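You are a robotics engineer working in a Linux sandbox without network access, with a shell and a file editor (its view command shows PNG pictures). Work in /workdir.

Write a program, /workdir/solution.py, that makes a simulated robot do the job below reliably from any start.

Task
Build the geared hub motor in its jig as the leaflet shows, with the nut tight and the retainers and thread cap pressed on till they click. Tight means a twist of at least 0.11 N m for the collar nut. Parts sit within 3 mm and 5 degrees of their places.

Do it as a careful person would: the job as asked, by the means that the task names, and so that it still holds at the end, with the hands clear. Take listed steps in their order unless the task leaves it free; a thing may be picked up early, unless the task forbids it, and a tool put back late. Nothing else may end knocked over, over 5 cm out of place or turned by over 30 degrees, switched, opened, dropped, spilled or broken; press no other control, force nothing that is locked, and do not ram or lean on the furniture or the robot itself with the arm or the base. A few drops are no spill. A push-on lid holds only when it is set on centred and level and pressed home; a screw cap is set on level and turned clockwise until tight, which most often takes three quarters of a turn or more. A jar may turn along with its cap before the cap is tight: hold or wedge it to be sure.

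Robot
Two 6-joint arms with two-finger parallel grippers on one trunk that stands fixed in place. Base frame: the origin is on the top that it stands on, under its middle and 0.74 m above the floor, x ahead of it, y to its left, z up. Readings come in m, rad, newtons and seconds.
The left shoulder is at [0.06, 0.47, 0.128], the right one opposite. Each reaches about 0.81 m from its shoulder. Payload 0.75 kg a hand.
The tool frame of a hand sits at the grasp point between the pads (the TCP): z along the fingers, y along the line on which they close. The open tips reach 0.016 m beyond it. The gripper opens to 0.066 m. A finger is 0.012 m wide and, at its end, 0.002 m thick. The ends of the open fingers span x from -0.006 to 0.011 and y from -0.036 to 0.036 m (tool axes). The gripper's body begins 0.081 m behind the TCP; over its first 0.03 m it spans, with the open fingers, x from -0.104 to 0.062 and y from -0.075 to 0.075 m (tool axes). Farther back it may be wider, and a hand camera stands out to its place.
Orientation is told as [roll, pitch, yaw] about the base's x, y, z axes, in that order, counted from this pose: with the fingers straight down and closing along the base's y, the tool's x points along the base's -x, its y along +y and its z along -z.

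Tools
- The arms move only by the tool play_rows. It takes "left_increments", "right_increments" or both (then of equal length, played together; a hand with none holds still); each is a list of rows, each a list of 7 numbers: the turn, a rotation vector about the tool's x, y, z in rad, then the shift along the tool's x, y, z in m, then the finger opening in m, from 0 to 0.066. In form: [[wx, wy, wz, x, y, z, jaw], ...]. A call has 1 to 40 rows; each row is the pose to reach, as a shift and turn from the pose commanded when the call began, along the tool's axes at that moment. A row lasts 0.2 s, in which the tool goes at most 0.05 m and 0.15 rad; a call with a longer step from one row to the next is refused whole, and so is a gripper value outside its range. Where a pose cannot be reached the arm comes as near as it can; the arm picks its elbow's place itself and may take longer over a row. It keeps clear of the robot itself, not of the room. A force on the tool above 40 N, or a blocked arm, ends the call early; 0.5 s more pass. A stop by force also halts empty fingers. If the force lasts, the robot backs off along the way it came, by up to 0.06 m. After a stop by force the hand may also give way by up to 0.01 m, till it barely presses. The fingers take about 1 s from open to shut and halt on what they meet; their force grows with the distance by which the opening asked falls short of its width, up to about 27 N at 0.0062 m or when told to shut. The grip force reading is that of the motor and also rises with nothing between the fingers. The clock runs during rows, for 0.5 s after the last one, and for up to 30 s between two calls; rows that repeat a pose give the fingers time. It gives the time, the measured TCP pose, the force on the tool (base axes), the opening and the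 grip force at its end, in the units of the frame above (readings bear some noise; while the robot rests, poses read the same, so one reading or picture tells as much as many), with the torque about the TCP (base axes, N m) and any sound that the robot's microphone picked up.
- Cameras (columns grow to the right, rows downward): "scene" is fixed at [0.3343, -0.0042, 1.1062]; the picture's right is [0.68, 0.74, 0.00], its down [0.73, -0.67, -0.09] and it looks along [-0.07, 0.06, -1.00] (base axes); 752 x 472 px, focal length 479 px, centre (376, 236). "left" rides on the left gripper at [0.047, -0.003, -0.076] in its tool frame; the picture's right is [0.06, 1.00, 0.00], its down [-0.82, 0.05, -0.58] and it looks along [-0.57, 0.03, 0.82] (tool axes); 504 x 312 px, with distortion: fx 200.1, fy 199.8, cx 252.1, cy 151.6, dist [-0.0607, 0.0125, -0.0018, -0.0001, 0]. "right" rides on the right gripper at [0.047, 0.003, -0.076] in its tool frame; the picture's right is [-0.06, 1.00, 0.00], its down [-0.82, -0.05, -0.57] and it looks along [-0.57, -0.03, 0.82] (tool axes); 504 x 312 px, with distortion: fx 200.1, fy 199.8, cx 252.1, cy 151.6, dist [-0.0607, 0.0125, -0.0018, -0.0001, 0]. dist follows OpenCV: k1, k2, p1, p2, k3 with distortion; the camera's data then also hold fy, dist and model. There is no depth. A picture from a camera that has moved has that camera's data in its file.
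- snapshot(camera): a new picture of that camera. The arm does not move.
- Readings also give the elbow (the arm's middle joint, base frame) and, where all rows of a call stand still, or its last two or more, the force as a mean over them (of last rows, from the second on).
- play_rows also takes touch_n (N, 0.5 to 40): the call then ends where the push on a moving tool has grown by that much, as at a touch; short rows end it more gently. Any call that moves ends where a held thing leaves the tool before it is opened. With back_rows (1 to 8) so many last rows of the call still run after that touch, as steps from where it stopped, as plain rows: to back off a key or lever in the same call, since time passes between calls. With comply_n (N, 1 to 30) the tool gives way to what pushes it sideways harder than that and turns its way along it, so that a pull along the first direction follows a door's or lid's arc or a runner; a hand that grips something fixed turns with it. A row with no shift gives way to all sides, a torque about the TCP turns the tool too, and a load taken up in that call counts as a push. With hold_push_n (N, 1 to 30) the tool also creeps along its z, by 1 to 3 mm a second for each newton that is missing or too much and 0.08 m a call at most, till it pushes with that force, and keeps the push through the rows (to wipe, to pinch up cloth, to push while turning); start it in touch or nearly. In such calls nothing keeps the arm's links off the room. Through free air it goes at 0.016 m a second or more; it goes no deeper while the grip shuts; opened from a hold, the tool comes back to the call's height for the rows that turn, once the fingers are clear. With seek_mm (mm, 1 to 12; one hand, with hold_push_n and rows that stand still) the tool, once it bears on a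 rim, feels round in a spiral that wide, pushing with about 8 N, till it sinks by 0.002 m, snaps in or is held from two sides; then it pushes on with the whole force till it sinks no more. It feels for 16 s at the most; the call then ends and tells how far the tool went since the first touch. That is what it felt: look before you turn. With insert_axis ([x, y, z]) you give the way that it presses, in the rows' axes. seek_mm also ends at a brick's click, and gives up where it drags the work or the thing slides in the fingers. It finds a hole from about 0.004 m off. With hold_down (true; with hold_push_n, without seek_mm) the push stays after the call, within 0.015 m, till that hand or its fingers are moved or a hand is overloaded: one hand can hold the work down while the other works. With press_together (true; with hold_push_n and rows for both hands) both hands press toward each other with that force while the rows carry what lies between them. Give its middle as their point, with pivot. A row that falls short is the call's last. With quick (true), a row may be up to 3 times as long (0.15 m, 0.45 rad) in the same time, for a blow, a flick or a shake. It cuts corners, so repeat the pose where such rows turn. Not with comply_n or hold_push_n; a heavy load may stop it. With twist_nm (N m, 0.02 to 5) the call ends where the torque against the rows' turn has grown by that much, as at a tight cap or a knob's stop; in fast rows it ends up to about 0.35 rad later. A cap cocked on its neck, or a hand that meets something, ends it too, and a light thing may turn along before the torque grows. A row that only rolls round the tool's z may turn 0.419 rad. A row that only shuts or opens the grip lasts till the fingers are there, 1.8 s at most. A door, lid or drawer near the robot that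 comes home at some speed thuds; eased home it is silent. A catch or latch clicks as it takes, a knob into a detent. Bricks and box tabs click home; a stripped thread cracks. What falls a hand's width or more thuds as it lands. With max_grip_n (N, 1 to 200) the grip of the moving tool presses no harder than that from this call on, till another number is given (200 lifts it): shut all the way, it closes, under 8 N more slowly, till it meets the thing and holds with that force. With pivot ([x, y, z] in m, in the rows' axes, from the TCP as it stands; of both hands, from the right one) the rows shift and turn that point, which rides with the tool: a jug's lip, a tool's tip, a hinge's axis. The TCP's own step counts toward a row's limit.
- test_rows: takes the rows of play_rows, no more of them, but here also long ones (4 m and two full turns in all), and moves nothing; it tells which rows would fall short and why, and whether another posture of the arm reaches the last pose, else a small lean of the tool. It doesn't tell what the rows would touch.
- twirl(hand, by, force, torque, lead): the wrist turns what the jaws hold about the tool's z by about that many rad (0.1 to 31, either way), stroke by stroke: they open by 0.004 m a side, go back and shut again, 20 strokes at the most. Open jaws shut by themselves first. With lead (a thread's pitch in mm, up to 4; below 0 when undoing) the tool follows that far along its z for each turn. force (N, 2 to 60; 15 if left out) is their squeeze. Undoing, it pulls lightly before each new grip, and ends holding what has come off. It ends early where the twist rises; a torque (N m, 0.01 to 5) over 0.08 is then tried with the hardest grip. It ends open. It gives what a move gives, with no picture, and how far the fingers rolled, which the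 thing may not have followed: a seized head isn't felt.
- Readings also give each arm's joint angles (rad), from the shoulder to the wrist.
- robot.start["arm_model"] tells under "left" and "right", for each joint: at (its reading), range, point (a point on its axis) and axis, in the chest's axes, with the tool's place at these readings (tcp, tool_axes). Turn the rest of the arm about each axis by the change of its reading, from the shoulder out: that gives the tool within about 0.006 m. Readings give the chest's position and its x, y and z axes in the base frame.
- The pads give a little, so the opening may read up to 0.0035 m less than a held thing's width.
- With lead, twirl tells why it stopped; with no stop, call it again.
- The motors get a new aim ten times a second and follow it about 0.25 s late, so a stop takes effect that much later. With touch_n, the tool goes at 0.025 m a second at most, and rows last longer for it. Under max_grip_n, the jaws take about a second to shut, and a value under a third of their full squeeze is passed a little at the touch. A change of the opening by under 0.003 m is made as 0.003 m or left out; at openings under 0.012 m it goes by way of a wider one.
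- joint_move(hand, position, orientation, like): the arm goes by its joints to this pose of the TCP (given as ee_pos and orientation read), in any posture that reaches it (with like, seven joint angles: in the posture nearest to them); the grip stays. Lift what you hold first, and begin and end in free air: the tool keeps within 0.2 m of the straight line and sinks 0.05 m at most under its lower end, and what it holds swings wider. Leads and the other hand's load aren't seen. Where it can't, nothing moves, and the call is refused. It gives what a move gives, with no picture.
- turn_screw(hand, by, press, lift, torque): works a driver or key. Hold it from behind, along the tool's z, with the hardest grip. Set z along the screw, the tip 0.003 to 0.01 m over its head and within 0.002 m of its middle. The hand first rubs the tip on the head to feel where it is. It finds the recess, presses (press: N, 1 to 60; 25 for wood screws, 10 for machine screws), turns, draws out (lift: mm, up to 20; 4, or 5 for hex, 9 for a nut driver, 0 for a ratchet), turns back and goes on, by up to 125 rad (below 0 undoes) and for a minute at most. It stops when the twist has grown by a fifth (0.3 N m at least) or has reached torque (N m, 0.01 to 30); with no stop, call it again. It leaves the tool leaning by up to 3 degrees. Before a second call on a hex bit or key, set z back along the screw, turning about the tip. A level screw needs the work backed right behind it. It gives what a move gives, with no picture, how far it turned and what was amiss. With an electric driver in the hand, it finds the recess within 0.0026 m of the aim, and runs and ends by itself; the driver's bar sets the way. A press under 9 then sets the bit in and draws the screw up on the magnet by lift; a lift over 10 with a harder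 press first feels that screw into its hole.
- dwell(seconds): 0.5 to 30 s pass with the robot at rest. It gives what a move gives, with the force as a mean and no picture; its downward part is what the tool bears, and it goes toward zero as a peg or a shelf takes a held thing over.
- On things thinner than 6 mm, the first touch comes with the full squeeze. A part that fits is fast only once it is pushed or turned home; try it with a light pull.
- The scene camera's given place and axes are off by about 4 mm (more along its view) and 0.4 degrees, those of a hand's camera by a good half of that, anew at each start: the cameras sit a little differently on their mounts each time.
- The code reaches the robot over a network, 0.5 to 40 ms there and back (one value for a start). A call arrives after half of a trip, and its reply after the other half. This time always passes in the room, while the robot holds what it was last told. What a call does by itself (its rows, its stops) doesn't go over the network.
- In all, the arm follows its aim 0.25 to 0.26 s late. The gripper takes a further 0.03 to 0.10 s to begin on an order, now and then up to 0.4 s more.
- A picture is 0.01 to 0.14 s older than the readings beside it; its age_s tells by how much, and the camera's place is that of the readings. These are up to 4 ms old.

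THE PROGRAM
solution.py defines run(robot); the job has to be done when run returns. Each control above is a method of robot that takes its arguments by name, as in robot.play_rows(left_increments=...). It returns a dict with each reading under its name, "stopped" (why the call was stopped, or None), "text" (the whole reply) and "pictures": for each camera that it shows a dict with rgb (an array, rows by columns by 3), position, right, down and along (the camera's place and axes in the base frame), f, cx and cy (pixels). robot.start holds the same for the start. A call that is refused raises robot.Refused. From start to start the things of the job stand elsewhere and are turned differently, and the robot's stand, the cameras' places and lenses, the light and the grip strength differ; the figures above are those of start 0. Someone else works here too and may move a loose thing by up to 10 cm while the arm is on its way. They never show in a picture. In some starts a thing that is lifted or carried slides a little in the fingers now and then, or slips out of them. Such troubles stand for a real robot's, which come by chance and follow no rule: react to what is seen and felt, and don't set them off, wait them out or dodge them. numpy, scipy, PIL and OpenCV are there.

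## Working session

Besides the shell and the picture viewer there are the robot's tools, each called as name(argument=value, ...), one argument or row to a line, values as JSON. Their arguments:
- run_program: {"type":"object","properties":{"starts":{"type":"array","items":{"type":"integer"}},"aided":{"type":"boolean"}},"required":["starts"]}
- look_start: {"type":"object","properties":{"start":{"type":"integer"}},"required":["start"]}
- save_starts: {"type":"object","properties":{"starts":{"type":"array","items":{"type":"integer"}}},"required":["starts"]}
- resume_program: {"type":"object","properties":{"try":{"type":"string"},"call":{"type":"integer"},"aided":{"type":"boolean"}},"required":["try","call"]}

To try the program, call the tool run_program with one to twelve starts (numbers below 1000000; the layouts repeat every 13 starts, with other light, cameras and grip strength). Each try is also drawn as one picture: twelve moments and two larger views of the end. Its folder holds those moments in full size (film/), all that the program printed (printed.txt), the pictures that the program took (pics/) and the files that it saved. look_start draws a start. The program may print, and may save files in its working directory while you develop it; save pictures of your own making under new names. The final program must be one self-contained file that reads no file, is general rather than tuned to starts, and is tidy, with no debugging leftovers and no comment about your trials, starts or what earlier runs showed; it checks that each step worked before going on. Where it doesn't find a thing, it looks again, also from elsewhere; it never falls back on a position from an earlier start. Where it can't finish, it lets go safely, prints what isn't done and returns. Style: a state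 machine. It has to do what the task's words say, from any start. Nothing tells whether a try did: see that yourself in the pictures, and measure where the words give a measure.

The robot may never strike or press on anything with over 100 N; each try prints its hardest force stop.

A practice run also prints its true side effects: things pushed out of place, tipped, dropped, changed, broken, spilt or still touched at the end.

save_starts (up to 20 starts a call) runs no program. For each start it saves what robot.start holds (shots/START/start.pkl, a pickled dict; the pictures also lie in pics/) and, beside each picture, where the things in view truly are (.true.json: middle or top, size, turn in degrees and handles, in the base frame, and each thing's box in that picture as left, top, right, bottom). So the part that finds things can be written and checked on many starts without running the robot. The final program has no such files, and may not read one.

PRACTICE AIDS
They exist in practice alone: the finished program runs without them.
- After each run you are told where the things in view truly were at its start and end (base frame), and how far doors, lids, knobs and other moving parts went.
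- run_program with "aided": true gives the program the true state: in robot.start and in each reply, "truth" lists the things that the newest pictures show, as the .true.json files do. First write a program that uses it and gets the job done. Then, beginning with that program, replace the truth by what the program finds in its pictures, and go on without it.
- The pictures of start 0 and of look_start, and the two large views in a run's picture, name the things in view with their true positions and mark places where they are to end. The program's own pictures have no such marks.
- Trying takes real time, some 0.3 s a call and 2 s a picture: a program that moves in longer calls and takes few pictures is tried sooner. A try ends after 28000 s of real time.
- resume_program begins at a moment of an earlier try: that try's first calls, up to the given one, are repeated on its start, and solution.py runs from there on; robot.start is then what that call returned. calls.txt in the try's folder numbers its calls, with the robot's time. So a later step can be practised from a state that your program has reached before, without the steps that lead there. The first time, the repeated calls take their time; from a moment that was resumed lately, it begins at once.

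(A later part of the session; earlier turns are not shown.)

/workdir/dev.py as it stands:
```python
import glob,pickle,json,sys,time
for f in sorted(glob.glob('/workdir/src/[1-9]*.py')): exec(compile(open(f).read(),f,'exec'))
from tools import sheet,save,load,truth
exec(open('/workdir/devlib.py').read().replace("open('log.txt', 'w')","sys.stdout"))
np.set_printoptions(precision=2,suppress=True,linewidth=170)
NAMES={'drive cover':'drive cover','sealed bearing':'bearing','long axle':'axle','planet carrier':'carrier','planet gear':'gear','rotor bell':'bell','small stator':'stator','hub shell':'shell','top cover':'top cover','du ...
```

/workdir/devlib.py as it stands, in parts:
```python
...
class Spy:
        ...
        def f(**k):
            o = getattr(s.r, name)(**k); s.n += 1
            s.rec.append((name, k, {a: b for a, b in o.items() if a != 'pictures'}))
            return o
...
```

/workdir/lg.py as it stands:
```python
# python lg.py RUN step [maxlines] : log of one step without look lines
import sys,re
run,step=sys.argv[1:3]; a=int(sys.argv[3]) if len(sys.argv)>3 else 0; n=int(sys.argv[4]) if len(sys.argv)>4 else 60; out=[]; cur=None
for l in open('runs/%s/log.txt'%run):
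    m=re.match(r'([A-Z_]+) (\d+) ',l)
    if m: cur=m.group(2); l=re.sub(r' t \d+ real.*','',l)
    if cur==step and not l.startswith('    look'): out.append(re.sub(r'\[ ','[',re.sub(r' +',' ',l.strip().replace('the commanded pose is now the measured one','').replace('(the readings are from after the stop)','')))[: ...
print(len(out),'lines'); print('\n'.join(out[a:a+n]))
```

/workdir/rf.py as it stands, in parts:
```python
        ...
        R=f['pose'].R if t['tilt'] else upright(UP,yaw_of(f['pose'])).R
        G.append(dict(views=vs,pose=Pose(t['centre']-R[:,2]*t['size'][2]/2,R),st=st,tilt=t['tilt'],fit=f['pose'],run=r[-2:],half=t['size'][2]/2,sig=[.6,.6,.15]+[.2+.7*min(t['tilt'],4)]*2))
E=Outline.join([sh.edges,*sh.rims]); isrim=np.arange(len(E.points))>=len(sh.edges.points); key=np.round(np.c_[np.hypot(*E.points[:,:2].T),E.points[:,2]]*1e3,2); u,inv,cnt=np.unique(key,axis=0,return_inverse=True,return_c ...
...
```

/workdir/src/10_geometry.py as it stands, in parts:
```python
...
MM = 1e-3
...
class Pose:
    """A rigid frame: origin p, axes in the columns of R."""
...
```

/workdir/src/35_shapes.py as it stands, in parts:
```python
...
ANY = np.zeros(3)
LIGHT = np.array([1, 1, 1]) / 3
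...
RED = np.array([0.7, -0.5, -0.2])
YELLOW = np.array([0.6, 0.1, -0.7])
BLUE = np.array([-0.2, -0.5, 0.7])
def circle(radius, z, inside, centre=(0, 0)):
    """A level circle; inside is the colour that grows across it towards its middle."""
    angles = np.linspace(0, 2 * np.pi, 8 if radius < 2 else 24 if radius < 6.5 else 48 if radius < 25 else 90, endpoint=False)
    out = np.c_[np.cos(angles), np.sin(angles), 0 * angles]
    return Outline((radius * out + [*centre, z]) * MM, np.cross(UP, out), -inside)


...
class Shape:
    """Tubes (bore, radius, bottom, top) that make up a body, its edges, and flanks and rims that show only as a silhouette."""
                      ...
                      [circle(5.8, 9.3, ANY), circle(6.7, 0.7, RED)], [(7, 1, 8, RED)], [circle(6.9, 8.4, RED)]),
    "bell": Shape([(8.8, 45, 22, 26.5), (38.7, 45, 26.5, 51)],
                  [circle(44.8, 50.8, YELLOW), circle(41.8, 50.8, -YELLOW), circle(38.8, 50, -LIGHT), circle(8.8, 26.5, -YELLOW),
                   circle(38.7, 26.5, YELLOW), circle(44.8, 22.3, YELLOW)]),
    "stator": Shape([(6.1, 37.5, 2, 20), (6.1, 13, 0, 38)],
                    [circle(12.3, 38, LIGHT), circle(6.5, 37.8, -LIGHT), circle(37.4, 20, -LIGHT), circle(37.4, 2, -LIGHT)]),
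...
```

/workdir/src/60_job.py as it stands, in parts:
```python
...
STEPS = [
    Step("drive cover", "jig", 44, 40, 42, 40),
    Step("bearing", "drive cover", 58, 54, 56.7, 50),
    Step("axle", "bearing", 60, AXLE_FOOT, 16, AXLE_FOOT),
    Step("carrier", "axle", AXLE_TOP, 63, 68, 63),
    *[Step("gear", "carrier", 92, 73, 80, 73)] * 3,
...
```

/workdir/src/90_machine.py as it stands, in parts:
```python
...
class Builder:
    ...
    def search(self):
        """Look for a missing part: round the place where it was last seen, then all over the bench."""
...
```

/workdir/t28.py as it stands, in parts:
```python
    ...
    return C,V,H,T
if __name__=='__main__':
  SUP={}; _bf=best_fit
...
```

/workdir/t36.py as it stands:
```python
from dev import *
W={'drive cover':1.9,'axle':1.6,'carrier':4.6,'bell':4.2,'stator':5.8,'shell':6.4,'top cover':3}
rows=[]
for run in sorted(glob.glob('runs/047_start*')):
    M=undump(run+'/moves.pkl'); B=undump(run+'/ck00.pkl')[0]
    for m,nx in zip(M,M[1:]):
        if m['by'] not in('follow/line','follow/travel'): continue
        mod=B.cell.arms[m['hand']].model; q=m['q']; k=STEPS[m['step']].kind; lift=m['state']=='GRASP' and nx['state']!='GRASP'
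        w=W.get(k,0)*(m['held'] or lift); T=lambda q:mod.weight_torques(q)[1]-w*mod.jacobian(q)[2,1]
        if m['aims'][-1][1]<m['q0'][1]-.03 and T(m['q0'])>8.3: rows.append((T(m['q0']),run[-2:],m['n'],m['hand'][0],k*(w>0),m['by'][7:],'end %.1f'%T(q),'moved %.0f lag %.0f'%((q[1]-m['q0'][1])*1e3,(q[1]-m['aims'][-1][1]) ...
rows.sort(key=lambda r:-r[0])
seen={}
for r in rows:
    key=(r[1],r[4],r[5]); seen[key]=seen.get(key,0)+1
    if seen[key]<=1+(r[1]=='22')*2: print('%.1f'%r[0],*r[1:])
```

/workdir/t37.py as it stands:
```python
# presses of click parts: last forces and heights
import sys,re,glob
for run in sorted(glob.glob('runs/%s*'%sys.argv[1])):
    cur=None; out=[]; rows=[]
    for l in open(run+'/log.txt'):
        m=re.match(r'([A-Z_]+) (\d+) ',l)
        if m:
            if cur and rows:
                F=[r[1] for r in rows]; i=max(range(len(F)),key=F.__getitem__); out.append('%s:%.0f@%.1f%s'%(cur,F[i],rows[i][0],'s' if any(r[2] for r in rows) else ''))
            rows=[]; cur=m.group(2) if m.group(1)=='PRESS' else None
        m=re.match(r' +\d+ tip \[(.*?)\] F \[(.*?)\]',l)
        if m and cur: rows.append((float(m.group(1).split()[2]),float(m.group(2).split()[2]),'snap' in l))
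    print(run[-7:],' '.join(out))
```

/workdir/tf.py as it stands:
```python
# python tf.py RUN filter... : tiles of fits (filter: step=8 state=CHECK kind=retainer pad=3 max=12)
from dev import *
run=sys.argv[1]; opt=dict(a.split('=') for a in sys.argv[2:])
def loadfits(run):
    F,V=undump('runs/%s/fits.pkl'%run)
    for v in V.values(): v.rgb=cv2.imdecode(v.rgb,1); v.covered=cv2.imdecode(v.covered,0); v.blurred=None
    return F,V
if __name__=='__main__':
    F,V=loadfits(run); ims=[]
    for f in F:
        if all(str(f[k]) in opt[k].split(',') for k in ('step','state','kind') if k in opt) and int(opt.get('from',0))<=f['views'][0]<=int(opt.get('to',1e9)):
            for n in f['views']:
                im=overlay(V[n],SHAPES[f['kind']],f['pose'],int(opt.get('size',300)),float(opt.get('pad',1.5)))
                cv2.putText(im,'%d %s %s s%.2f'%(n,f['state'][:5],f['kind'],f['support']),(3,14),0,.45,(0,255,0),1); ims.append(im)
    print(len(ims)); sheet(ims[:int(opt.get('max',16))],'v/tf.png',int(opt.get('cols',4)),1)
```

View /workdir/v/tf.png

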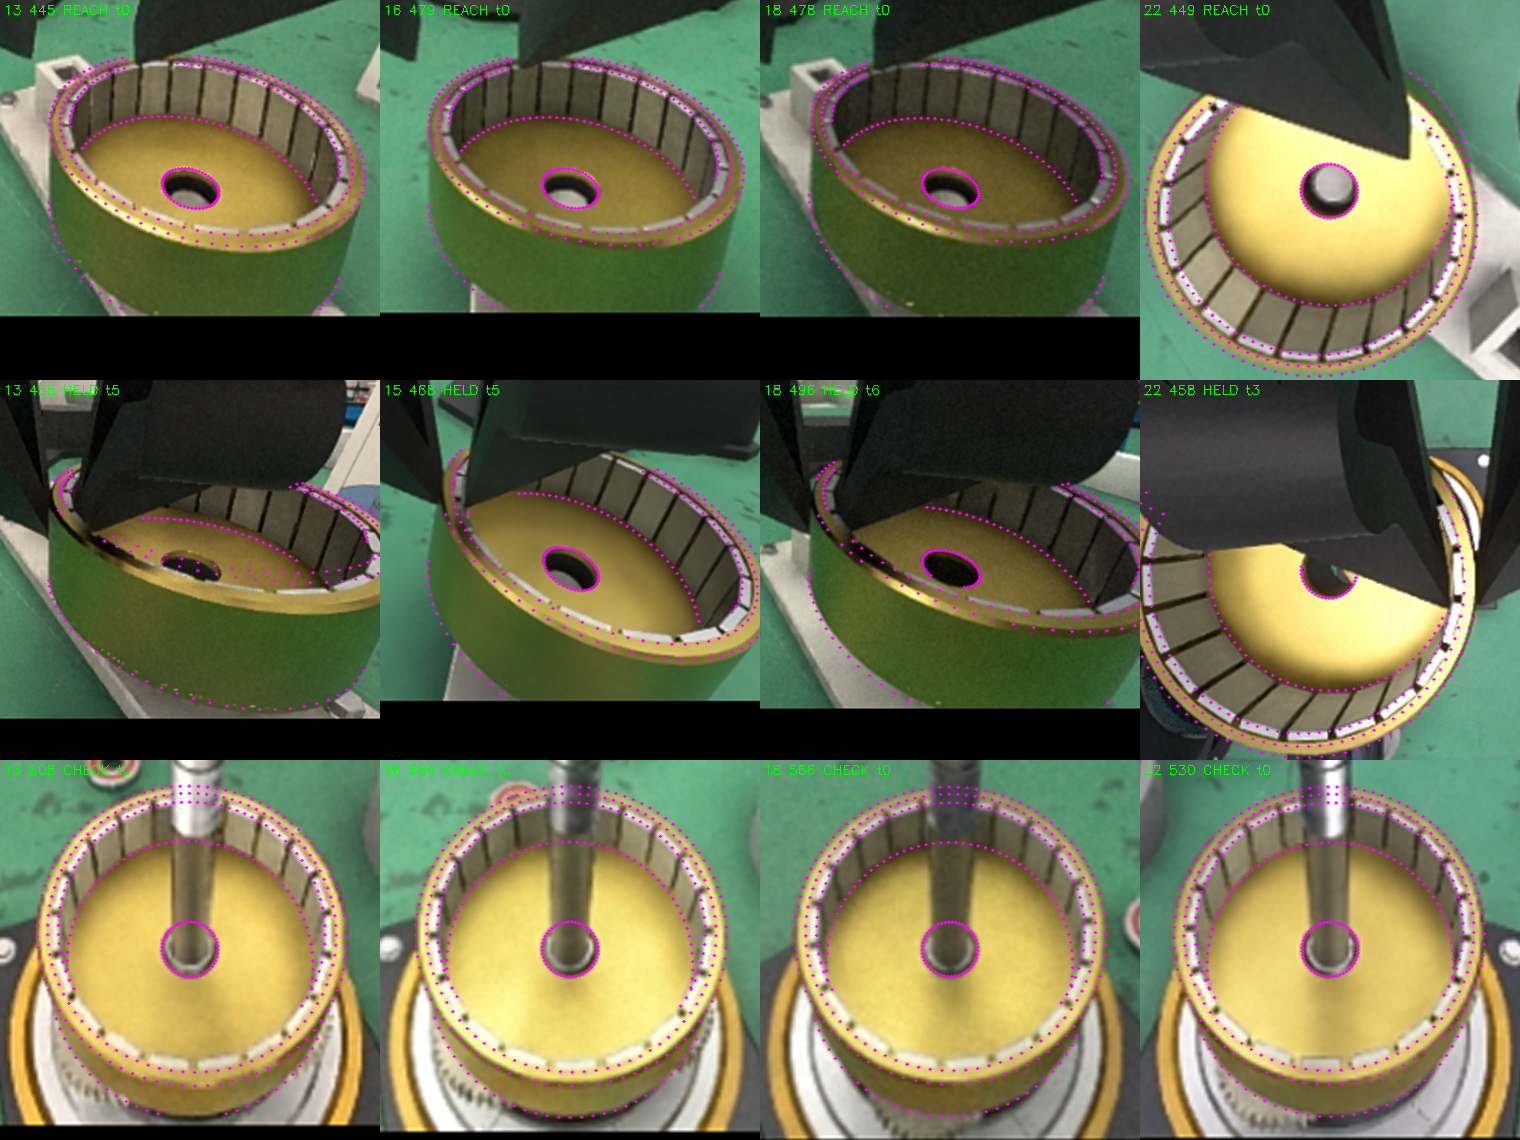

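```bash
cd /workdir && python - <<'E'
s=open('/workdir/src/35_shapes.py').read()
a=s.index('    "bell": Shape'); b=s.index('    "stator": Shape')
s=s[:a]+'''    "bell": Shape([(8.8, 14, 0, 22), (8.8, 45, 22, 26), (38.8, 42, 26, 49), (42, 45, 26, 50)],
                  [circle(41.1, 50, -YELLOW), circle(38.8, 48.9, -LIGHT), circle(8.4, 26, -YELLOW)], rims=[circle(45, 49.7, YELLOW)]),
'''+s[b:]
open('/workdir/src/35_shapes.py','w').write(s)
E
python rf.py bell '047_*'; python rf.py stator '047_*' show=REACH,HELD,CHECK size=340
```

```text
bell 56 groups; held tilts true/adj [(5, 3), (6, 5), (6, 5), (4, 3), (5, 4), (2, 2), (4, 4), (5, 5), (5, 5), (4, 3), (5, 4), (5, 4), (4, 1), (6, 3)]
   [ 8.4 26. ] -> [ 7.9 24.9]  | far n1562 in 0.51/0.48/0.05 inward [-41 -34 -14] | near n1199 in 0.79/0.29/0.92 inward [-48 -42 -10]
   [38.8 48.9] -> [38.8 49.1]  | far n2504 in 0.92/0.72/0.86 inward [-52 -53 -57] | near n1848 in 0.89/0.49/0.72 inward [-17 -25 -47]
   [41.1 50. ] -> [41.2 49.9]  | far n2649 in 0.67/0.61/0.83 inward [10 15 41] | near n1887 in 0.86/0.60/0.97 inward [ 7 16 42]
   [45.  49.7] -> [44.4 50.5]  | far n2662 in 0.86/0.50/0.79 inward [ 23  -3 -15]
stator 50 groups; held tilts true/adj [(0, 0), (1, 0), (1, 0), (0, 0), (0, 0), (2, 1), (0, 0), (0, 0), (2, 3), (0, 0), (0, 0), (2, 3), (0, 0), (0, 0)]
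   [ 6.5 37.8] -> [ 6.2 37.2]  | far n1756 in 1.00/0.96/0.34 inward [-77 -77 -77] | near n1556 in 0.97/1.00/0.98 inward [-93 -92 -91]
   [12.3 38. ] -> [12.9 35.8]  | far n1663 in 0.77/0.84/0.62 inward [90 99 99] | near n1321 in 0.83/0.94/0.63 inward [76 76 75]
   [37.4  2. ] -> [37.7  4.2]  | far n157 in 0.56/0.77/0.33 inward [-44 -52 -39] | near n708 in 0.54/0.62/0.72 inward [-21 -27 -22]
   [37.4 20. ] -> [38.  18.7]  | far n3767 in 0.53/0.57/0.12 inward [-13 -28 -21] | near n1778 in 0.22/0.29/0.69 inward [-85 -83 -74]
```

View /workdir/v/tf.png

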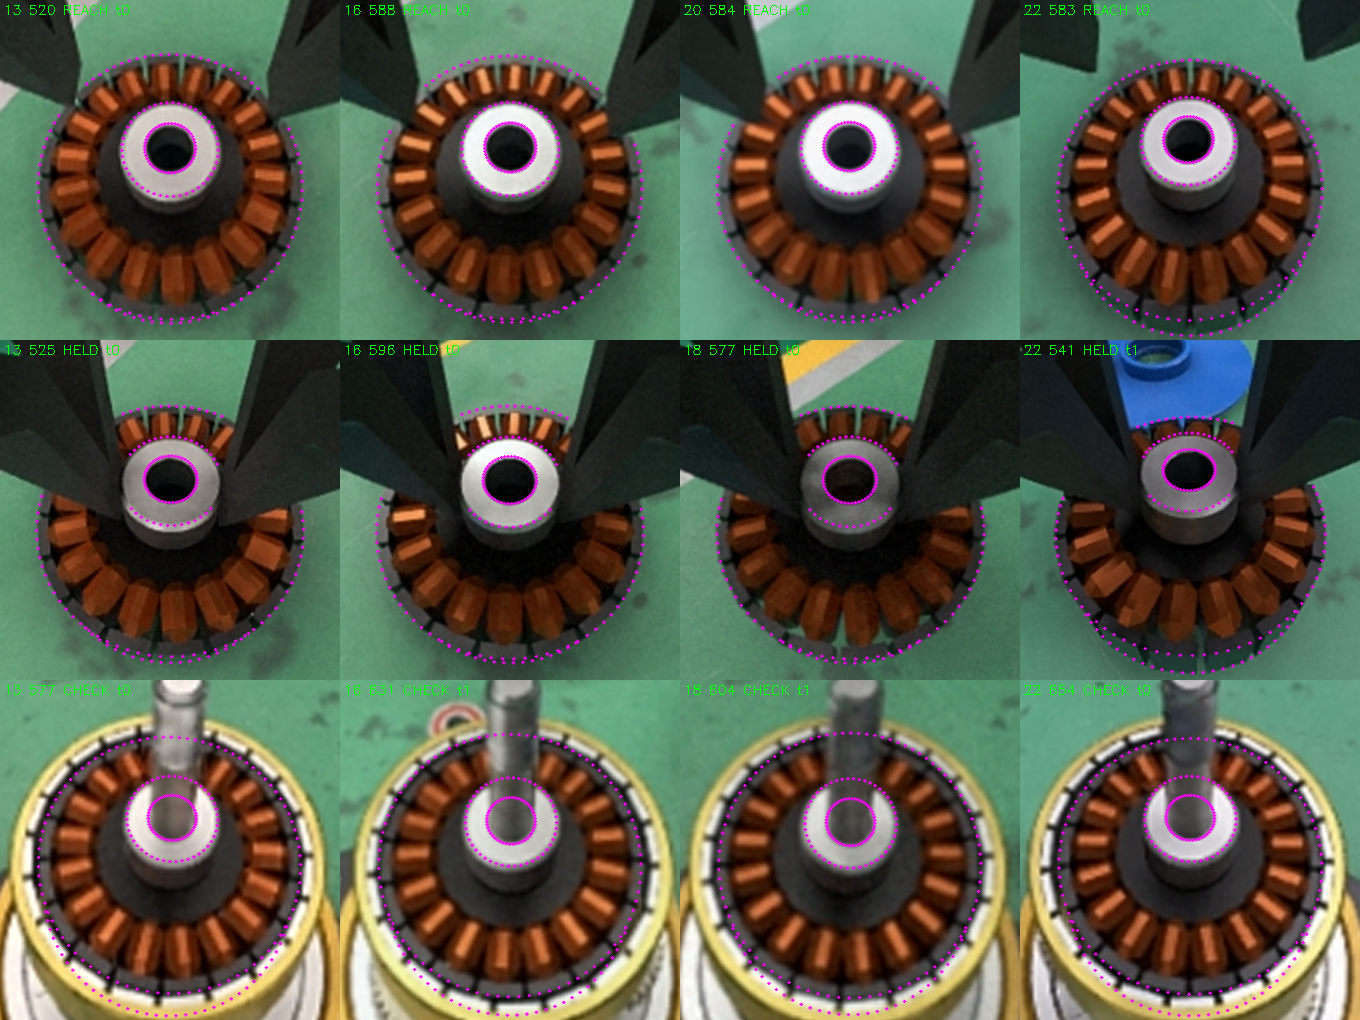

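```bash
cd /workdir && cat > setshape.py <<'E'
import sys,re
def setshape(name,text):
    s=open('/workdir/src/35_shapes.py').read(); a=s.index('    "%s": Shape'%name); m=re.search(r'\n(    "|\})',s[a:]); s=s[:a]+'    "%s": '%name+text.strip()+s[a+m.start():]; open('/workdir/src/35_shapes.py','w').write(s)
if __name__=='__main__': setshape(sys.argv[1],sys.stdin.read())
E
python setshape.py stator <<'E'
Shape([(6.1, 37.5, 4, 18), (6.1, 13, 0, 36.5)],
                    [circle(12.8, 36.3, LIGHT), circle(6.2, 37.3, -LIGHT), circle(21, 21, -RED), circle(34, 21, RED)]),
E
python rf.py stator '047_*'; python rf.py shell '047_*' show=REACH,HELD,CHECK per=9 size=380 n=3
```

```text
stator 50 groups; held tilts true/adj [(0, 0), (1, 0), (1, 1), (0, 0), (0, 0), (2, 2), (0, 0), (0, 0), (2, 3), (0, 0), (0, 0), (2, 2), (0, 0), (0, 0)]
   [ 6.2 37.3] -> [ 6.2 38.1]  | far n869 in 1.00/0.95/0.32 inward [-77 -77 -76] | near n787 in 0.95/0.98/0.98 inward [-91 -90 -90]
   [12.8 36.3] -> [12.8 36.7]  | far n1632 in 0.76/0.88/0.67 inward [ 93 100 101] | near n1325 in 0.84/0.99/0.68 inward [80 81 79]
   [21. 21.] -> [22.1 21.7]  | far n1261 in 0.11/0.03/0.44 inward [-15   1  11] | near n1280 in 0.18/0.04/0.71 inward [-24  -7   0]
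   [34. 21.] -> [33.6 20.4]  | far n3606 in 0.26/0.11/0.44 inward [  3 -12 -22] | near n1965 in 0.18/0.07/0.33 inward [ -9 -25 -33]
shell 8 groups; held tilts true/adj [(0, 0), (3, 3), (9, 8), (12, 12), (16, 16), (1, 2)]
   [48.4 26.5] -> [47.1 26.9]  | far n310 in 0.57/0.68/0.19 inward [-12 -16 -14]
   [51.5  1.5] -> [50.8  1.2]  | far n260 in 0.97/0.91/0.12 inward [26 33 29]
   [52.2 91. ] -> [52.5 92.8]  | far n306 in 0.50/0.41/0.17 inward [-20 -29 -25] | near n157 in 0.20/0.19/0.94 inward [-14 -11 -13]
   [56.8 90.8] -> [56.1 89.5]  | far n290 in 0.00/0.44/0.10 inward [4 0 1] | near n179 in 0.94/0.55/0.80 inward [18 18 19]
   [66.85 10.  ] -> [67.  10.4]  | near n130 in 0.95/0.89/- inward [-31 -47 -36]
   [66.85 81.  ] -> [66.9 82.6]  | far n15 in 0.00/0.67/0.87 inward [-40 -65 -51] | near n101 in 0.16/0.33/0.75 inward [ 0 -2  0]
```

View /workdir/v/tf.png

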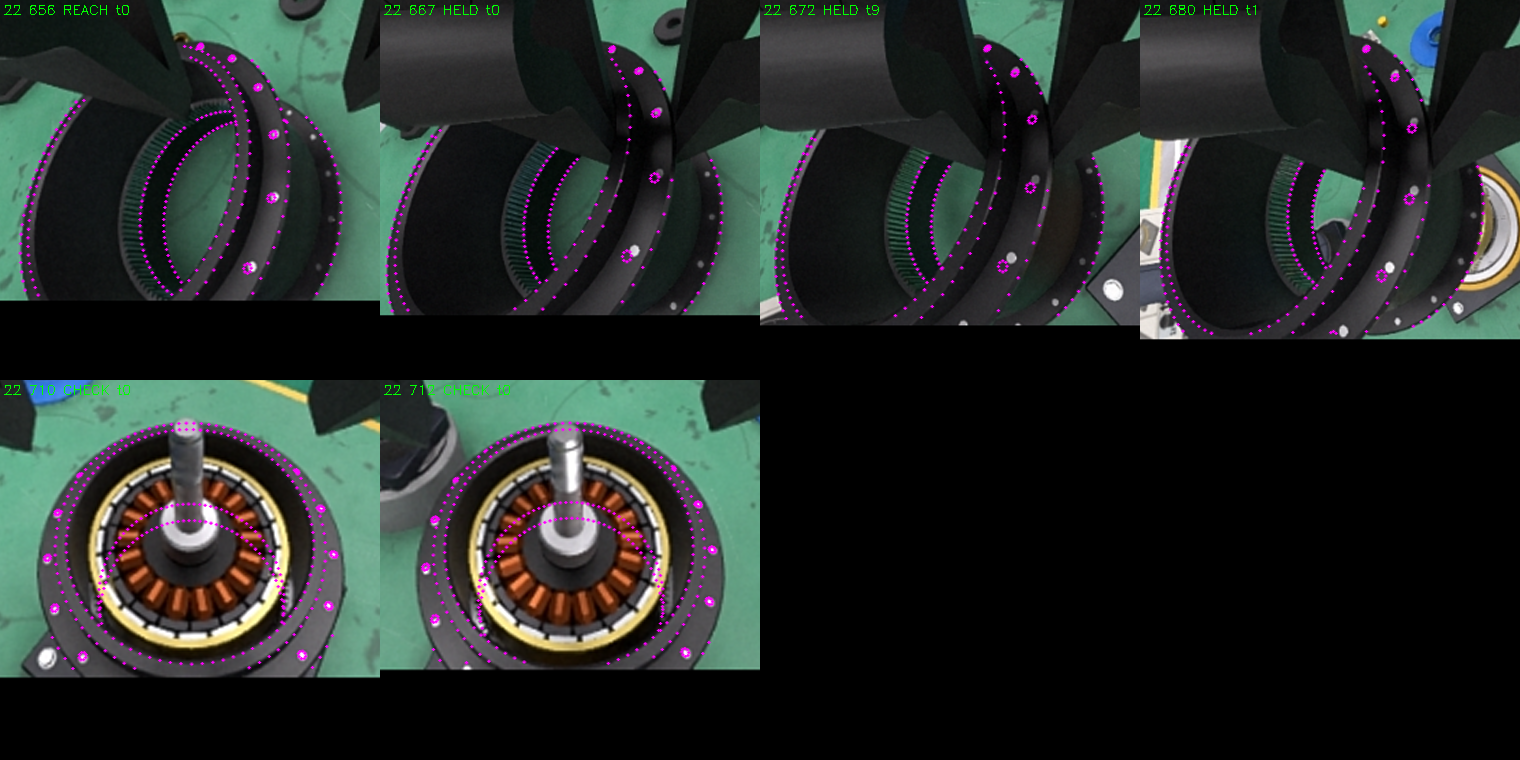

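```bash
cd /workdir && python setshape.py stator <<'E'
Shape([(6.1, 37.5, 4, 18), (6.1, 13, 0, 36.5)],
                    [circle(12.8, 36.5, LIGHT), circle(6.2, 37.8, -LIGHT), circle(37.7, 4.2, -LIGHT)], rims=[circle(37.7, 18.5, -LIGHT)]),
E
python setshape.py bell <<'E'
Shape([(8.8, 14, 0, 22), (8.8, 45, 22, 25.5), (36, 42, 26, 49), (42, 45, 26, 50)],
                  [circle(41.2, 49.9, -YELLOW), circle(38.8, 49, -LIGHT), circle(8.2, 25.5, -YELLOW)], rims=[circle(44.6, 50.2, YELLOW)]),
E
python rf.py stator '047_*'; python rf.py top_cover '047_*' show=REACH,HELD,CHECK per=9 size=300 n=2; cp v/tf.png v/a.png;  python rf.py seal '047_*' show=REACH,HELD,CHECK per=9 size=300 n=3 pad=1.5; python -c "
import cv2,numpy as np
a=cv2.imread('v/a.png');b=cv2.imread('v/tf.png');cv2.imwrite('v/tf.png',np.vstack([a,b]))"
```

```text
stator 50 groups; held tilts true/adj [(0, 0), (1, 1), (1, 1), (0, 0), (0, 0), (2, 2), (0, 0), (0, 0), (2, 2), (0, 0), (0, 0), (2, 2), (0, 0), (0, 0)]
   [ 6.2 37.8] -> [ 6.2 37.8]  | far n868 in 1.00/0.92/0.33 inward [-76 -76 -75] | near n788 in 0.98/0.94/0.99 inward [-91 -91 -91]
   [12.8 36.5] -> [12.8 36.4]  | far n1635 in 0.77/0.85/0.66 inward [ 93 100 101] | near n1319 in 0.83/0.99/0.67 inward [78 79 78]
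   [37.7  4.2] -> [37.2  5.2]  | far n143 in 0.68/0.62/- inward [-15 -32 -21] | near n579 in 0.64/0.65/- inward [-18 -24 -19]
   [37.7 18.5] -> [37.1 20.8]  | far n1569 in 0.84/0.84/- inward [-17 -41 -28] | near n21 in 0.83/0.70/- inward [-22 -37 -26]
top cover 5 groups; held tilts true/adj [(0, 0), (0, 0), (1, 1)]
   [13.7  5.8] -> [13.8  1.5]  | far n155 in 0.26/0.43/0.09 inward [34 33 14] | near n14 in 0.00/-/0.29 inward [-24 -35 -51]
   [20.8 15.8] -> [19.5 14.3]  | far n142 in 0.32/0.67/0.09 inward [-27 -32 -41] | near n104 in 0.60/0.55/0.49 inward [46 46 48]
   [56.8  5.7] -> [57.1  5.2]  | far n328 in 1.00/0.99/0.97 inward [ -7 -10  39] | near n54 in 0.90/1.00/0.85 inward [-7  0 37]
seal 12 groups; held tilts true/adj [(0, 0), (0, 0), (1, 2), (13, 7), (13, 9), (13, 9), (13, 9), (13, 9), (13, 9)]
   [6.2 8.6] -> [6.  8.9]  | far n170 in 0.27/0.38/0.53 inward [-11  -9  -9] | near n142 in 0.38/0.66/0.32 inward [16 35 49]
   [17.9  0.3] -> [17.9  1.7]  | far n19 in 1.00/0.98/1.00 inward [-23 -45 -78] | near n201 in 0.74/0.88/0.74 inward [-37 -49 -80]
   [17.9  8.6] -> [18.4  6.7]  | far n311 in 0.77/0.83/0.60 inward [-35 -56 -56] | near n188 in 0.50/0.42/0.26 inward [-25 -39 -57]
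```

View /workdir/v/tf.png

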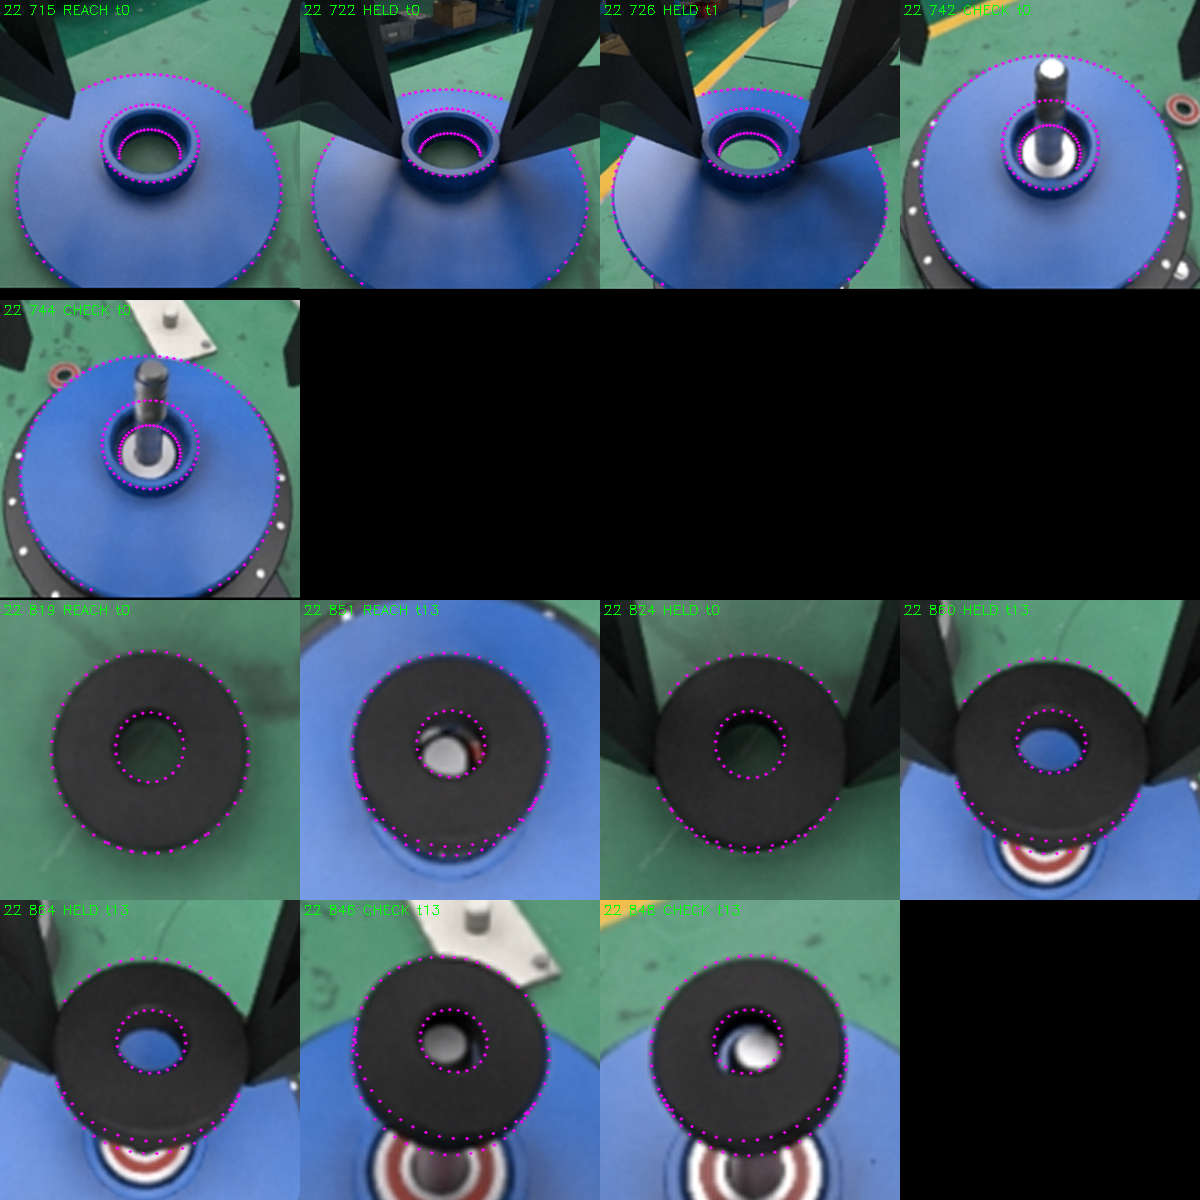

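```bash
cd /workdir && python - <<'E'
s=open('rf.py').read()
s=s.replace("G.append(dict(views=vs,pose=Pose(t['centre']-R[:,2]*t['size'][2]/2,R)","""p=t['centre']-R[:,2]*t['size'][2]/2; known=f['pose'].p[2] if st=='REACH' else STEPS[f['step']].seat*MM
        if st!='HELD' and abs(p[2]-known)<.0011: p[2]=known
        G.append(dict(views=vs,pose=Pose(p,R)""").replace("sig=[.6,.6,.15]","sig=[.6,.6,.15 if st!='HELD' else .4]")
open('rf.py','w').write(s)
E
python setshape.py "top cover" <<'E'
Shape([(13.7, 57, 0, 5.5), (16, 20.5, 6, 15.5)],
                       [circle(57, 5.3, BLUE), circle(20.3, 15.7, ANY), circle(16.5, 15.7, -LIGHT), circle(13.7, 0.5, -BLUE)]),
E
python setshape.py seal <<'E'
Shape([(6, 18, 0.5, 8)],
                  [circle(17.9, 0.8, -LIGHT), circle(6.2, 8.5, LIGHT), circle(6, 0.5, LIGHT)], [(18, 1, 8, -LIGHT)], [circle(18, 8, -LIGHT)]),
E
for k in top_cover seal stator bell; do python rf.py $k '047_*' per=5; done; python lg.py 047_start22 15 12 28 | cut -c1-130
```

```text
top cover 5 groups; held tilts true/adj [(0, 0), (0, 0), (1, 1)]
   [13.7  0.5] -> [14.3  0.4]  | far n141 in 0.30/0.50/0.13 inward [31 27 12]
   [16.5 15.7] -> [17.6 15.6]  | far n162 in 1.00/0.92/0.76 inward [-54 -50 -56] | near n126 in 1.00/0.75/0.79 inward [-31 -29 -44]
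   [20.3 15.7] -> [19.6 13.9]  | far n145 in 0.32/0.63/0.10 inward [-27 -31 -39] | near n107 in 0.60/0.47/0.56 inward [47 46 47]
   [57.   5.3] -> [57.2  4.8]  | far n328 in 1.00/0.99/0.97 inward [ -7 -10  39] | near n54 in 1.00/1.00/0.85 inward [-7  0 37]
seal 8 groups; held tilts true/adj [(0, 0), (0, 0), (1, 2), (13, 12), (13, 14)]
   [6.  0.5] -> [6.  1.9]  | far n109 in 0.59/0.87/0.67 inward [21 33 46]
   [6.2 8.5] -> [5.5 3.8]  | far n119 in 0.54/0.61/0.75 inward [17 29 44] | near n97 in 0.05/0.25/0.00 inward [-2  5  5]
   [17.9  0.8] -> [17.8  1. ]  | far n15 in 1.00/0.96/0.67 inward [-18 -41 -72] | near n137 in 0.74/0.91/0.82 inward [-34 -48 -73]
   [18.  8.] -> [17.8  8.6]  | far n228 in 1.00/0.91/0.82 inward [-31 -51 -57]
stator 67 groups; held tilts true/adj [(0, 0), (1, 1), (1, 1), (1, 1), (0, 0), (0, 0), (0, 0), (2, 2), (0, 0), (0, 0), (2, 2), (0, 0), (0, 0), (2, 2)]
   [ 6.2 37.8] -> [ 6.2 37.6]  | far n1225 in 1.00/0.92/0.35 inward [-71 -71 -71] | near n1127 in 0.98/0.95/0.99 inward [-90 -90 -89]
   [12.8 36.5] -> [12.8 36.3]  | far n2357 in 0.77/0.88/0.68 inward [ 92 100 101] | near n1922 in 0.85/0.99/0.68 inward [82 83 82]
   [37.7  4.2] -> [37.2  4.9]  | far n166 in 0.62/0.64/- inward [-16 -33 -22] | near n691 in 0.66/0.66/- inward [-18 -23 -18]
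   [37.7 18.5] -> [37.1 20.5]  | far n1799 in 0.84/0.86/- inward [-17 -41 -28] | near n20 in 0.83/0.75/- inward [-22 -36 -28]
bell 82 groups; held tilts true/adj [(5, 4), (6, 5), (6, 5), (1, 0), (4, 3), (4, 4), (5, 5), (2, 3), (2, 2), (4, 4), (5, 5), (5, 5), (4, 4), (7, 7)]
   [ 8.2 25.5] -> [ 7.8 25. ]  | far n2173 in 0.61/0.45/0.03 inward [-40 -34 -14] | near n1348 in 0.73/0.32/0.88 inward [-47 -40  -8]
   [38.8 49. ] -> [38.8 49.3]  | far n3355 in 0.94/0.78/0.86 inward [-51 -53 -57] | near n2558 in 0.89/0.48/0.72 inward [-18 -25 -46]
   [41.2 49.9] -> [41.2 50.1]  | far n3585 in 0.67/0.67/0.83 inward [11 16 41] | near n2649 in 0.85/0.62/0.96 inward [ 8 16 42]
   [44.6 50.2] -> [44.4 50.7]  | far n3608 in 0.86/0.65/0.78 inward [ 17  -8 -20]
158 lines
fit seal s0.75 n72 at [171.7 213.7 39. ] d [0.4 -0.6 -1.6] [-1.2 -0.8 -0. ] tilt 1.6 ERR [0.3 -0.6 -1.5] tilt 0
ALIGN 15 seal call 828
fit seal s0.49 n69 at [174.8 -56. 211.1] d [-0. 0. -0.2] [2. 1.2 0. ] tilt 2.4 ERR [-0.2 -0.4 -0.4] tilt 1
fit seal s0.45 n67 at [174.7 -55.8 210.8] d [-0.1 0.1 -0.5] [3. 1.8 0. ] tilt 3.6 ERR [-0.2 -0.4 -0.7] tilt 1
830 part [-0.4 -1.6 200.4] tilt 0.2 F [1.5 -6.8 2.7] T 0.02 w 34.3
831 part [0.9 -0. 198.4] tilt 0.5 F [-0.2 -1.6 -0.1] T 0.00 w 34.3
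832 part [-0.5 0.2 200.9] tilt 0.1 F [0.5 -1.5 -0.8] T -0.01 w 34.3
INSERT 15 seal call 832
833 part [1.3 0.3 197.4] tilt 0.1 F [1.7 -7. 2.5] T 0.00 w 34.3
834 part [0.9 0.4 195.4] tilt 0.1 F [1.3 -2.5 -0.1] T 0.00 w 34.3
835 part [1.4 0.5 195.4] tilt 0.2 F [1.5 -7.2 2.9] T -0.01 w 34.3
836 part [1.3 0.7 195.5] tilt 0.2 F [1.1 -7.3 3.7] T 0.04 w 34.3
837 part [1.8 0.8 195.5] tilt 0.3 F [1.3 -7.8 4.8] T -0.04 w 34.3
838 part [2.2 0.7 195.3] tilt 0.3 F [0. -0.6 2.6] T 0.01 w 35.4
839 part [2.4 0.8 195.3] tilt 0.1 F [-0.8 -3.1 6.4] T 0.02 w 35.4
840 part [2.5 0.9 195. ] tilt 0.1 F [0.9 -3.7 10.5] T 0.01 w 35.4
841 part [3.9 1.8 186.6] tilt 0.9 F [0.2 -0.5 10.3] T -0.02 w 35.4
RELEASE 15 seal call 841
842 tip [0.5 -0.2 188.1] F [1.2 -8.3 1.5] T -0.01 w 35.4
843 tip [0.2 0.1 188.2] F [1.4 -3.7 0.8] T -0.03 w 50.3
844 tip [2.8 -2.9 213.7] F [-1.2 6.5 -3. ] T -0.04 w 50.3
CHECK 15 seal call 844
fit axle s0.52 n70 at [176.2 -58.8 12. ] d [0. 0. 0.] [0.1 0.1 -0. ] tilt 0.1 ERR [0.2 0.1 -0. ] tilt 0
fit seal s0.51 n204 at [176.3 -56.6 194.6] d [-0. 1.9 8. ] [-0.7 -0.7 -0. ] tilt 1.1 ERR [0.2 0.2 0.1] tilt 13
fit seal s0.61 n203 at [176.5 -57.1 194.6] d [0.2 -0.5 -0. ] [-7. -2. 0.] tilt 8.3 ERR [0.2 0.3 0. ] tilt 13
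ASTRAY
CHOOSE 15 seal call 848
plan left to bench m3.3 at [176. -57. 195.] lean -10 twist -163 -> 7
```

```bash
cd /workdir && python lg.py 047_start15 10 4 16 | cut -c1-140; python lg.py 047_start16 10 4 10 | cut -c1-140; python t34.py; python t36.py | head -24 | cut -c1-110
```

```text
274 lines
GRASP 10 bell call 456
457 tip [42.5 0.5 68. ] F [-1.2 7.3 -0.3] T -0.01 w 21.9
458 tip [41.7 -0.4 46.2] F [0. 0.7 1.9] T 0.01 w 21.9
459 tip [41.6 -1. 46.6] F [0.8 -3.4 1.1] T 0.19 w 7.0
fit bell s0.15 n96 at [67.6 -199.5 8. ] d [-0.1 1.3 0. ] [0. 0. 0.] tilt 0.0 ERR [0.4 0.1 -0.5] tilt 4
461 part [-182.9 109.8 20.3] tilt 3.8 F [-1.4 -11.7 -19.3] T 0.44 w 8.2
CARRY 10 bell call 461
fit bell s0.03 n94 at [64.5 -194.4 18.1] d [1.4 -0.3 -1.7] [0.1 -2.1 0.8] tilt 3.8 ERR [-2.2 3.6 7.5] tilt 5
fit bell s0.37 n156 at [67.6 -203.4 9.3] d [4.6 -9.4 -10.5] [-7.1 -6.1 3.7] tilt 6.2 ERR [-0.8 -2.2 -1.4] tilt 5
SETBACK the left arm was stopped: stopped in row 5 (left hand): the force on the tool passed its limit at 40 N ; 
RECOVER 10 bell call 463
464 part [-189. 106.9 13.6] tilt 3.7 F [-0.3 -11.6 -16.8] T 0.33 w 7.5
CARRY 10 bell call 464
fit bell s0.33 n156 at [69. -202.1 10.2] d [3. -2. -3.1] [-1.3 -3. 1.5] tilt 7.1 ERR [-0. -1.1 0.5] tilt 5
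fit bell s0.47 n155 at [68.1 -202.9 9.3] d [2.1 -2.8 -3.9] [-1.7 -1.9 1.8] tilt 6.3 ERR [-0.5 -1.7 -0.3] tilt 5
SETBACK the left arm was stopped: stopped in row 5 (left hand): the force on the tool passed its limit at 40 N ; 
149 lines
GRASP 10 bell call 459
460 tip [40.7 1. 67.4] F [-0.3 4.7 0.1] T 0.04 w 22.5
461 tip [41.4 -1.7 69.9] F [-0.2 -0.5 -0.3] T -0.05 w 22.5
462 tip [42. 0.4 67.2] F [-1. 0.1 0.9] T 0.00 w 22.5
463 tip [41.9 -0.3 46.9] F [-0.5 -0.9 1.7] T -0.01 w 22.5
464 tip [41.8 -1. 46.2] F [-1.2 -3.7 -0.5] T 0.27 w 7.0
fit bell s0.15 n80 at [70.2 -151.7 8. ] d [-0. 0.7 0. ] [0. 0. 0.] tilt 0.0 ERR [0.1 -0. -0.5] tilt 4
466 part [-183.5 107.9 16.2] tilt 3.8 F [0.4 -16.2 -18.4] T 0.39 w 7.5
CARRY 10 bell call 466
fit bell s0.14 n132 at [71. -152.9 12.4] d [3.6 -6.5 -4.2] [-6.3 -5. 2.8] tilt 4.8 ERR [0.1 -0.1 2.9] tilt 5
0 1257 old [0.   2.27] const -0.1 +-0.7 mad 2.4 loaded 0.0
0 1257 own [-0.    2.7   0.    0.    0.   -0.53] const -0.1 +-0.7 mad 2.5 loaded 0.0
1 1792 old [-2.74 11.31] const 0.3 +-3.7 mad 7.1 loaded 9.2
1 1792 own [-2.53  0.27 -2.97  2.16  0.52  0.2 ] const -1.5 +-3.5 mad 5.0 loaded 5.0
   per arm band/Nm [2.1 1.9 1.8 1.9 2.3 1.9 2.7 2.  2.7 2.  1.8 2.  3.1 2.1 1.9 2.  2.3 1.8 2.1 2. ] [-2.54  0.96 -3.93] mad 4.9
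2 2044 old [-8.28  7.34] const 9.2 +-5.5 mad 5.7 loaded 5.7
2 2044 own [-8.3   5.79 -1.63  0.56  0.99 -0.5 ] const 9.5 +-5.6 mad 5.6 loaded 5.5
   per arm band/Nm [0.6 0.5 0.8 0.7 1.  0.9 0.5 1.  0.7 1.  0.5 0.9 0.8 0.7 1.5 0.7 1.5 0.6 0.7 1.1] [-8.36  4.74 -1.37] mad 5.5
3 1521 old [-4.47  2.41] const 0.3 +-1.9 mad 4.1 loaded 6.9
3 1521 own [-4.66  2.91 -3.84  1.37 -8.98 -0.8 ] const 0.3 +-1.9 mad 4.1 loaded 7.0
4 2063 old [-7.79  3.91] const 11.1 +-3.1 mad 4.9 loaded 5.4
4 2063 own [-5.02  3.8  -7.4   0.16  1.48 -0.38] const 11.3 +-3.1 mad 4.7 loaded 5.2
5 1895 old [596.27   2.32] const 1.1 +-2.4 mad 6.2 loaded 10.7
5 1895 own [   150.29      2.08  -7887.32   -305.41 -41592.69      1.08] const 1.0 +-2.1 mad 5.7 loaded 8.4
11.6 22 562 r stator travel end 11.4 moved -16 lag 781 [-3.4 -8.  -3.9] REC
11.6 22 560 r stator line end 11.6 moved 2 lag 53 [ 0.4  2.1 -8.2] CAR
11.6 22 539 r stator line end 11.6 moved 2 lag 45 [ 0.3  1.3 -7.6] CAR
11.5 22 575 r stator line end 11.4 moved -7 lag 44 [ 6.2 13.3 -5.7] ALI
11.5 22 565 r stator travel end 11.2 moved -3 lag 755 [-1.8 -0.6 -2.5] REC
11.3 22 568 r stator travel end 11.1 moved -2 lag 641 [ 1.5  1.  -5.1] REC
11.3 22 670 r shell travel end 10.9 moved -15 lag 463 [-1.9  0.9 -5. ] REC
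11.3 22 668 r shell line end 11.3 moved -4 lag 45 [ 0.6  2.  -9. ] CAR
11.1 22 676 r shell travel end 10.9 moved -31 lag 531 [-2.6 -5.8 -7.5] REC
10.9 22 679 r shell travel end 8.5 moved -511 lag -12 [-1.8 -3.9 -7.6] ALI
10.9 22 671 r shell line end 10.8 moved 0 lag 38 [ 0.5  1.8 -7.5] CAR
10.9 15 566 l bell line end 10.9 moved 1 lag 89 [ 1.6 -9.4 -9.7] CAR
10.8 19 546 l bell travel end 10.7 moved -14 lag 735 [-0.8  1.6 -3.6] REC
10.8 17 496 l bell travel end 10.7 moved -30 lag 573 [ 0.1  4.9 -0.9] REC
10.8 19 474 l bell line end 10.8 moved -1 lag 81 [ -0.3 -14.6 -16.9] CAR
10.8 17 494 l bell line end 10.8 moved -2 lag 84 [ 1.2 -8.3 -7.8] CAR
10.8 15 463 l bell travel end 10.7 moved -9 lag 802 [ 0.  -3.5 -3.7] REC
10.5 13 456 l bell line end 10.5 moved -30 lag 48 [ 0.  -1.7 -7.6] CAR
10.5 14 534 l bell line end 10.5 moved -30 lag 50 [ 0.1 -0.9 -7.7] CAR
10.5 18 494 l bell line end 10.5 moved -21 lag 56 [ 0.6 -2.3 -7. ] CAR
10.5 20 499 l bell travel end 10.4 moved -18 lag 972 [-0.4 -0.4 -0.6] REC
10.5 14 536 l bell travel end 6.6 moved -727 lag 26 [ 1.4 -5.3 -3.1] ALI
10.5 20 497 l bell line end 10.5 moved -0 lag 86 [  0.5  -9.7 -10.7] CAR
10.5 13 485 l bell travel end 6.5 moved -736 lag 23 [ 2.8 -5.3 -3.2] ALI
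```

```bash
cd /workdir && python lg.py 047_start22 15 40 22 | cut -c1-140; python t37.py 047 | head -32 | cut -c1-150
```

```text
158 lines
REACH 15 seal call 848
fit seal s0.65 n99 at [175.8 -57.2 194.1] d [-0.7 -0.1 -0.5] [-1.1 -0.2 0. ] tilt 9.4 ERR [-0.5 0.2 -0.4] tilt 13
GRASP 15 seal call 852
853 tip [-1. -1.2 208.5] F [1.2 -7.9 2.2] T 0.00 w 50.0
854 tip [-0.8 -0.6 207. ] F [1.9 -7. 1.9] T -0.02 w 50.0
855 tip [-1.1 1.6 211.7] F [0.7 -4.6 0.1] T -0.02 w 50.0
856 tip [0.4 0.3 195.4] F [1.9 -7.3 2.3] T 0.02 w 50.0
857 tip [-0.1 0.1 196. ] F [1.7 -7. 3.1] T -0.01 w 35.7
fit seal s0.61 n83 at [176.1 -57.2 194.1] d [0.4 0. -0. ] [-0.7 0.2 0. ] tilt 10.0 ERR [-0.2 -0.7 -0.5] tilt 13
859 part [5.3 -269.6 232.4] tilt 9.8 F [-2.1 5.4 -3.6] T 0.00 w 35.7
CARRY 15 seal call 859
fit seal s0.65 n79 at [175.3 -54.4 232.2] d [-0.2 -0. 0. ] [-2.1 -0.9 -0. ] tilt 12.0 ERR [-0.1 0.2 -1.4] tilt 13
fit seal s0.51 n71 at [174.9 -53.8 230.3] d [-0.6 0.6 -1.9] [10.3 5.8 -0.1] tilt 3.4 ERR [-0. -0.1 -3.2] tilt 13
SET_ASIDE 15 seal call 860
CARRY 15 seal call 860
fit seal s0.65 n79 at [175.2 -54.4 232.4] d [-0. -0. -0.] [-0.2 0.1 -0. ] tilt 12.1 ERR [-0.2 0.2 -1.2] tilt 13
fit seal s0.64 n79 at [175.2 -54.4 232.4] d [-0. -0. -0.] [-0.2 0.1 -0. ] tilt 12.2 ERR [-0.2 0.2 -1.3] tilt 13
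SET_ASIDE 15 seal call 861
CARRY 15 seal call 861
fit seal s0.64 n80 at [175.3 -54.5 232.4] d [-0. -0. 0.] [-0.1 0.1 -0. ] tilt 12.2 ERR [-0.1 0.2 -1.2] tilt 13
fit seal s0.63 n79 at [175.3 -54.5 232.4] d [-0. 0. -0.] [0. 0.1 -0. ] tilt 12.1 ERR [-0.1 0.1 -1.2] tilt 13
SET_ASIDE 15 seal call 862
start13 1:17@59.7 7:2@129.7 7:24@96.0s 8:16@95.4s 9:23@95.5s 11:14@138.1 11:14@137.9 11:14@137.9 11:20@137.9 11:15@138.0
start14 1:20@61.3 7:27@94.6 7:22@95.3s 8:16@95.4s 9:19@94.8s 11:16@138.1 11:13@138.2 11:15@138.1 11:17@138.1 11:16@137.9
start15 1:21@60.7 7:27@94.8 7:17@95.5s 8:20@95.5s 9:16@96.0s
start16 1:18@60.1 7:33@94.8 7:18@95.8s 8:19@95.3s 9:15@95.5s 11:14@138.1 11:14@138.1 11:16@138.2 11:15@138.1 11:14@138.0
start17 1:20@60.4 7:28@94.1 7:14@95.1s 8:12@95.3s 9:20@95.0s 11:21@137.7 11:16@137.8 11:15@137.8 11:16@138.5 11:15@138.7
start18 1:15@60.1 7:14@95.2s 8:21@95.3s 9:12@96.9s 11:13@138.0 11:13@138.0 11:14@138.2 11:14@138.0 11:14@138.1
start19 1:20@60.3 7:29@95.0 7:16@95.6s 8:19@95.4s 9:17@95.6s
start20 1:22@60.6 7:11@96.0s 8:11@95.8s 9:14@95.2s 11:13@138.5 11:17@138.3 11:14@138.6 11:18@138.8 11:16@138.6
start21 1:19@60.2
start22 1:16@60.3 7:15@94.6s 8:15@95.4s 9:21@95.6s 14:27@148.8
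```

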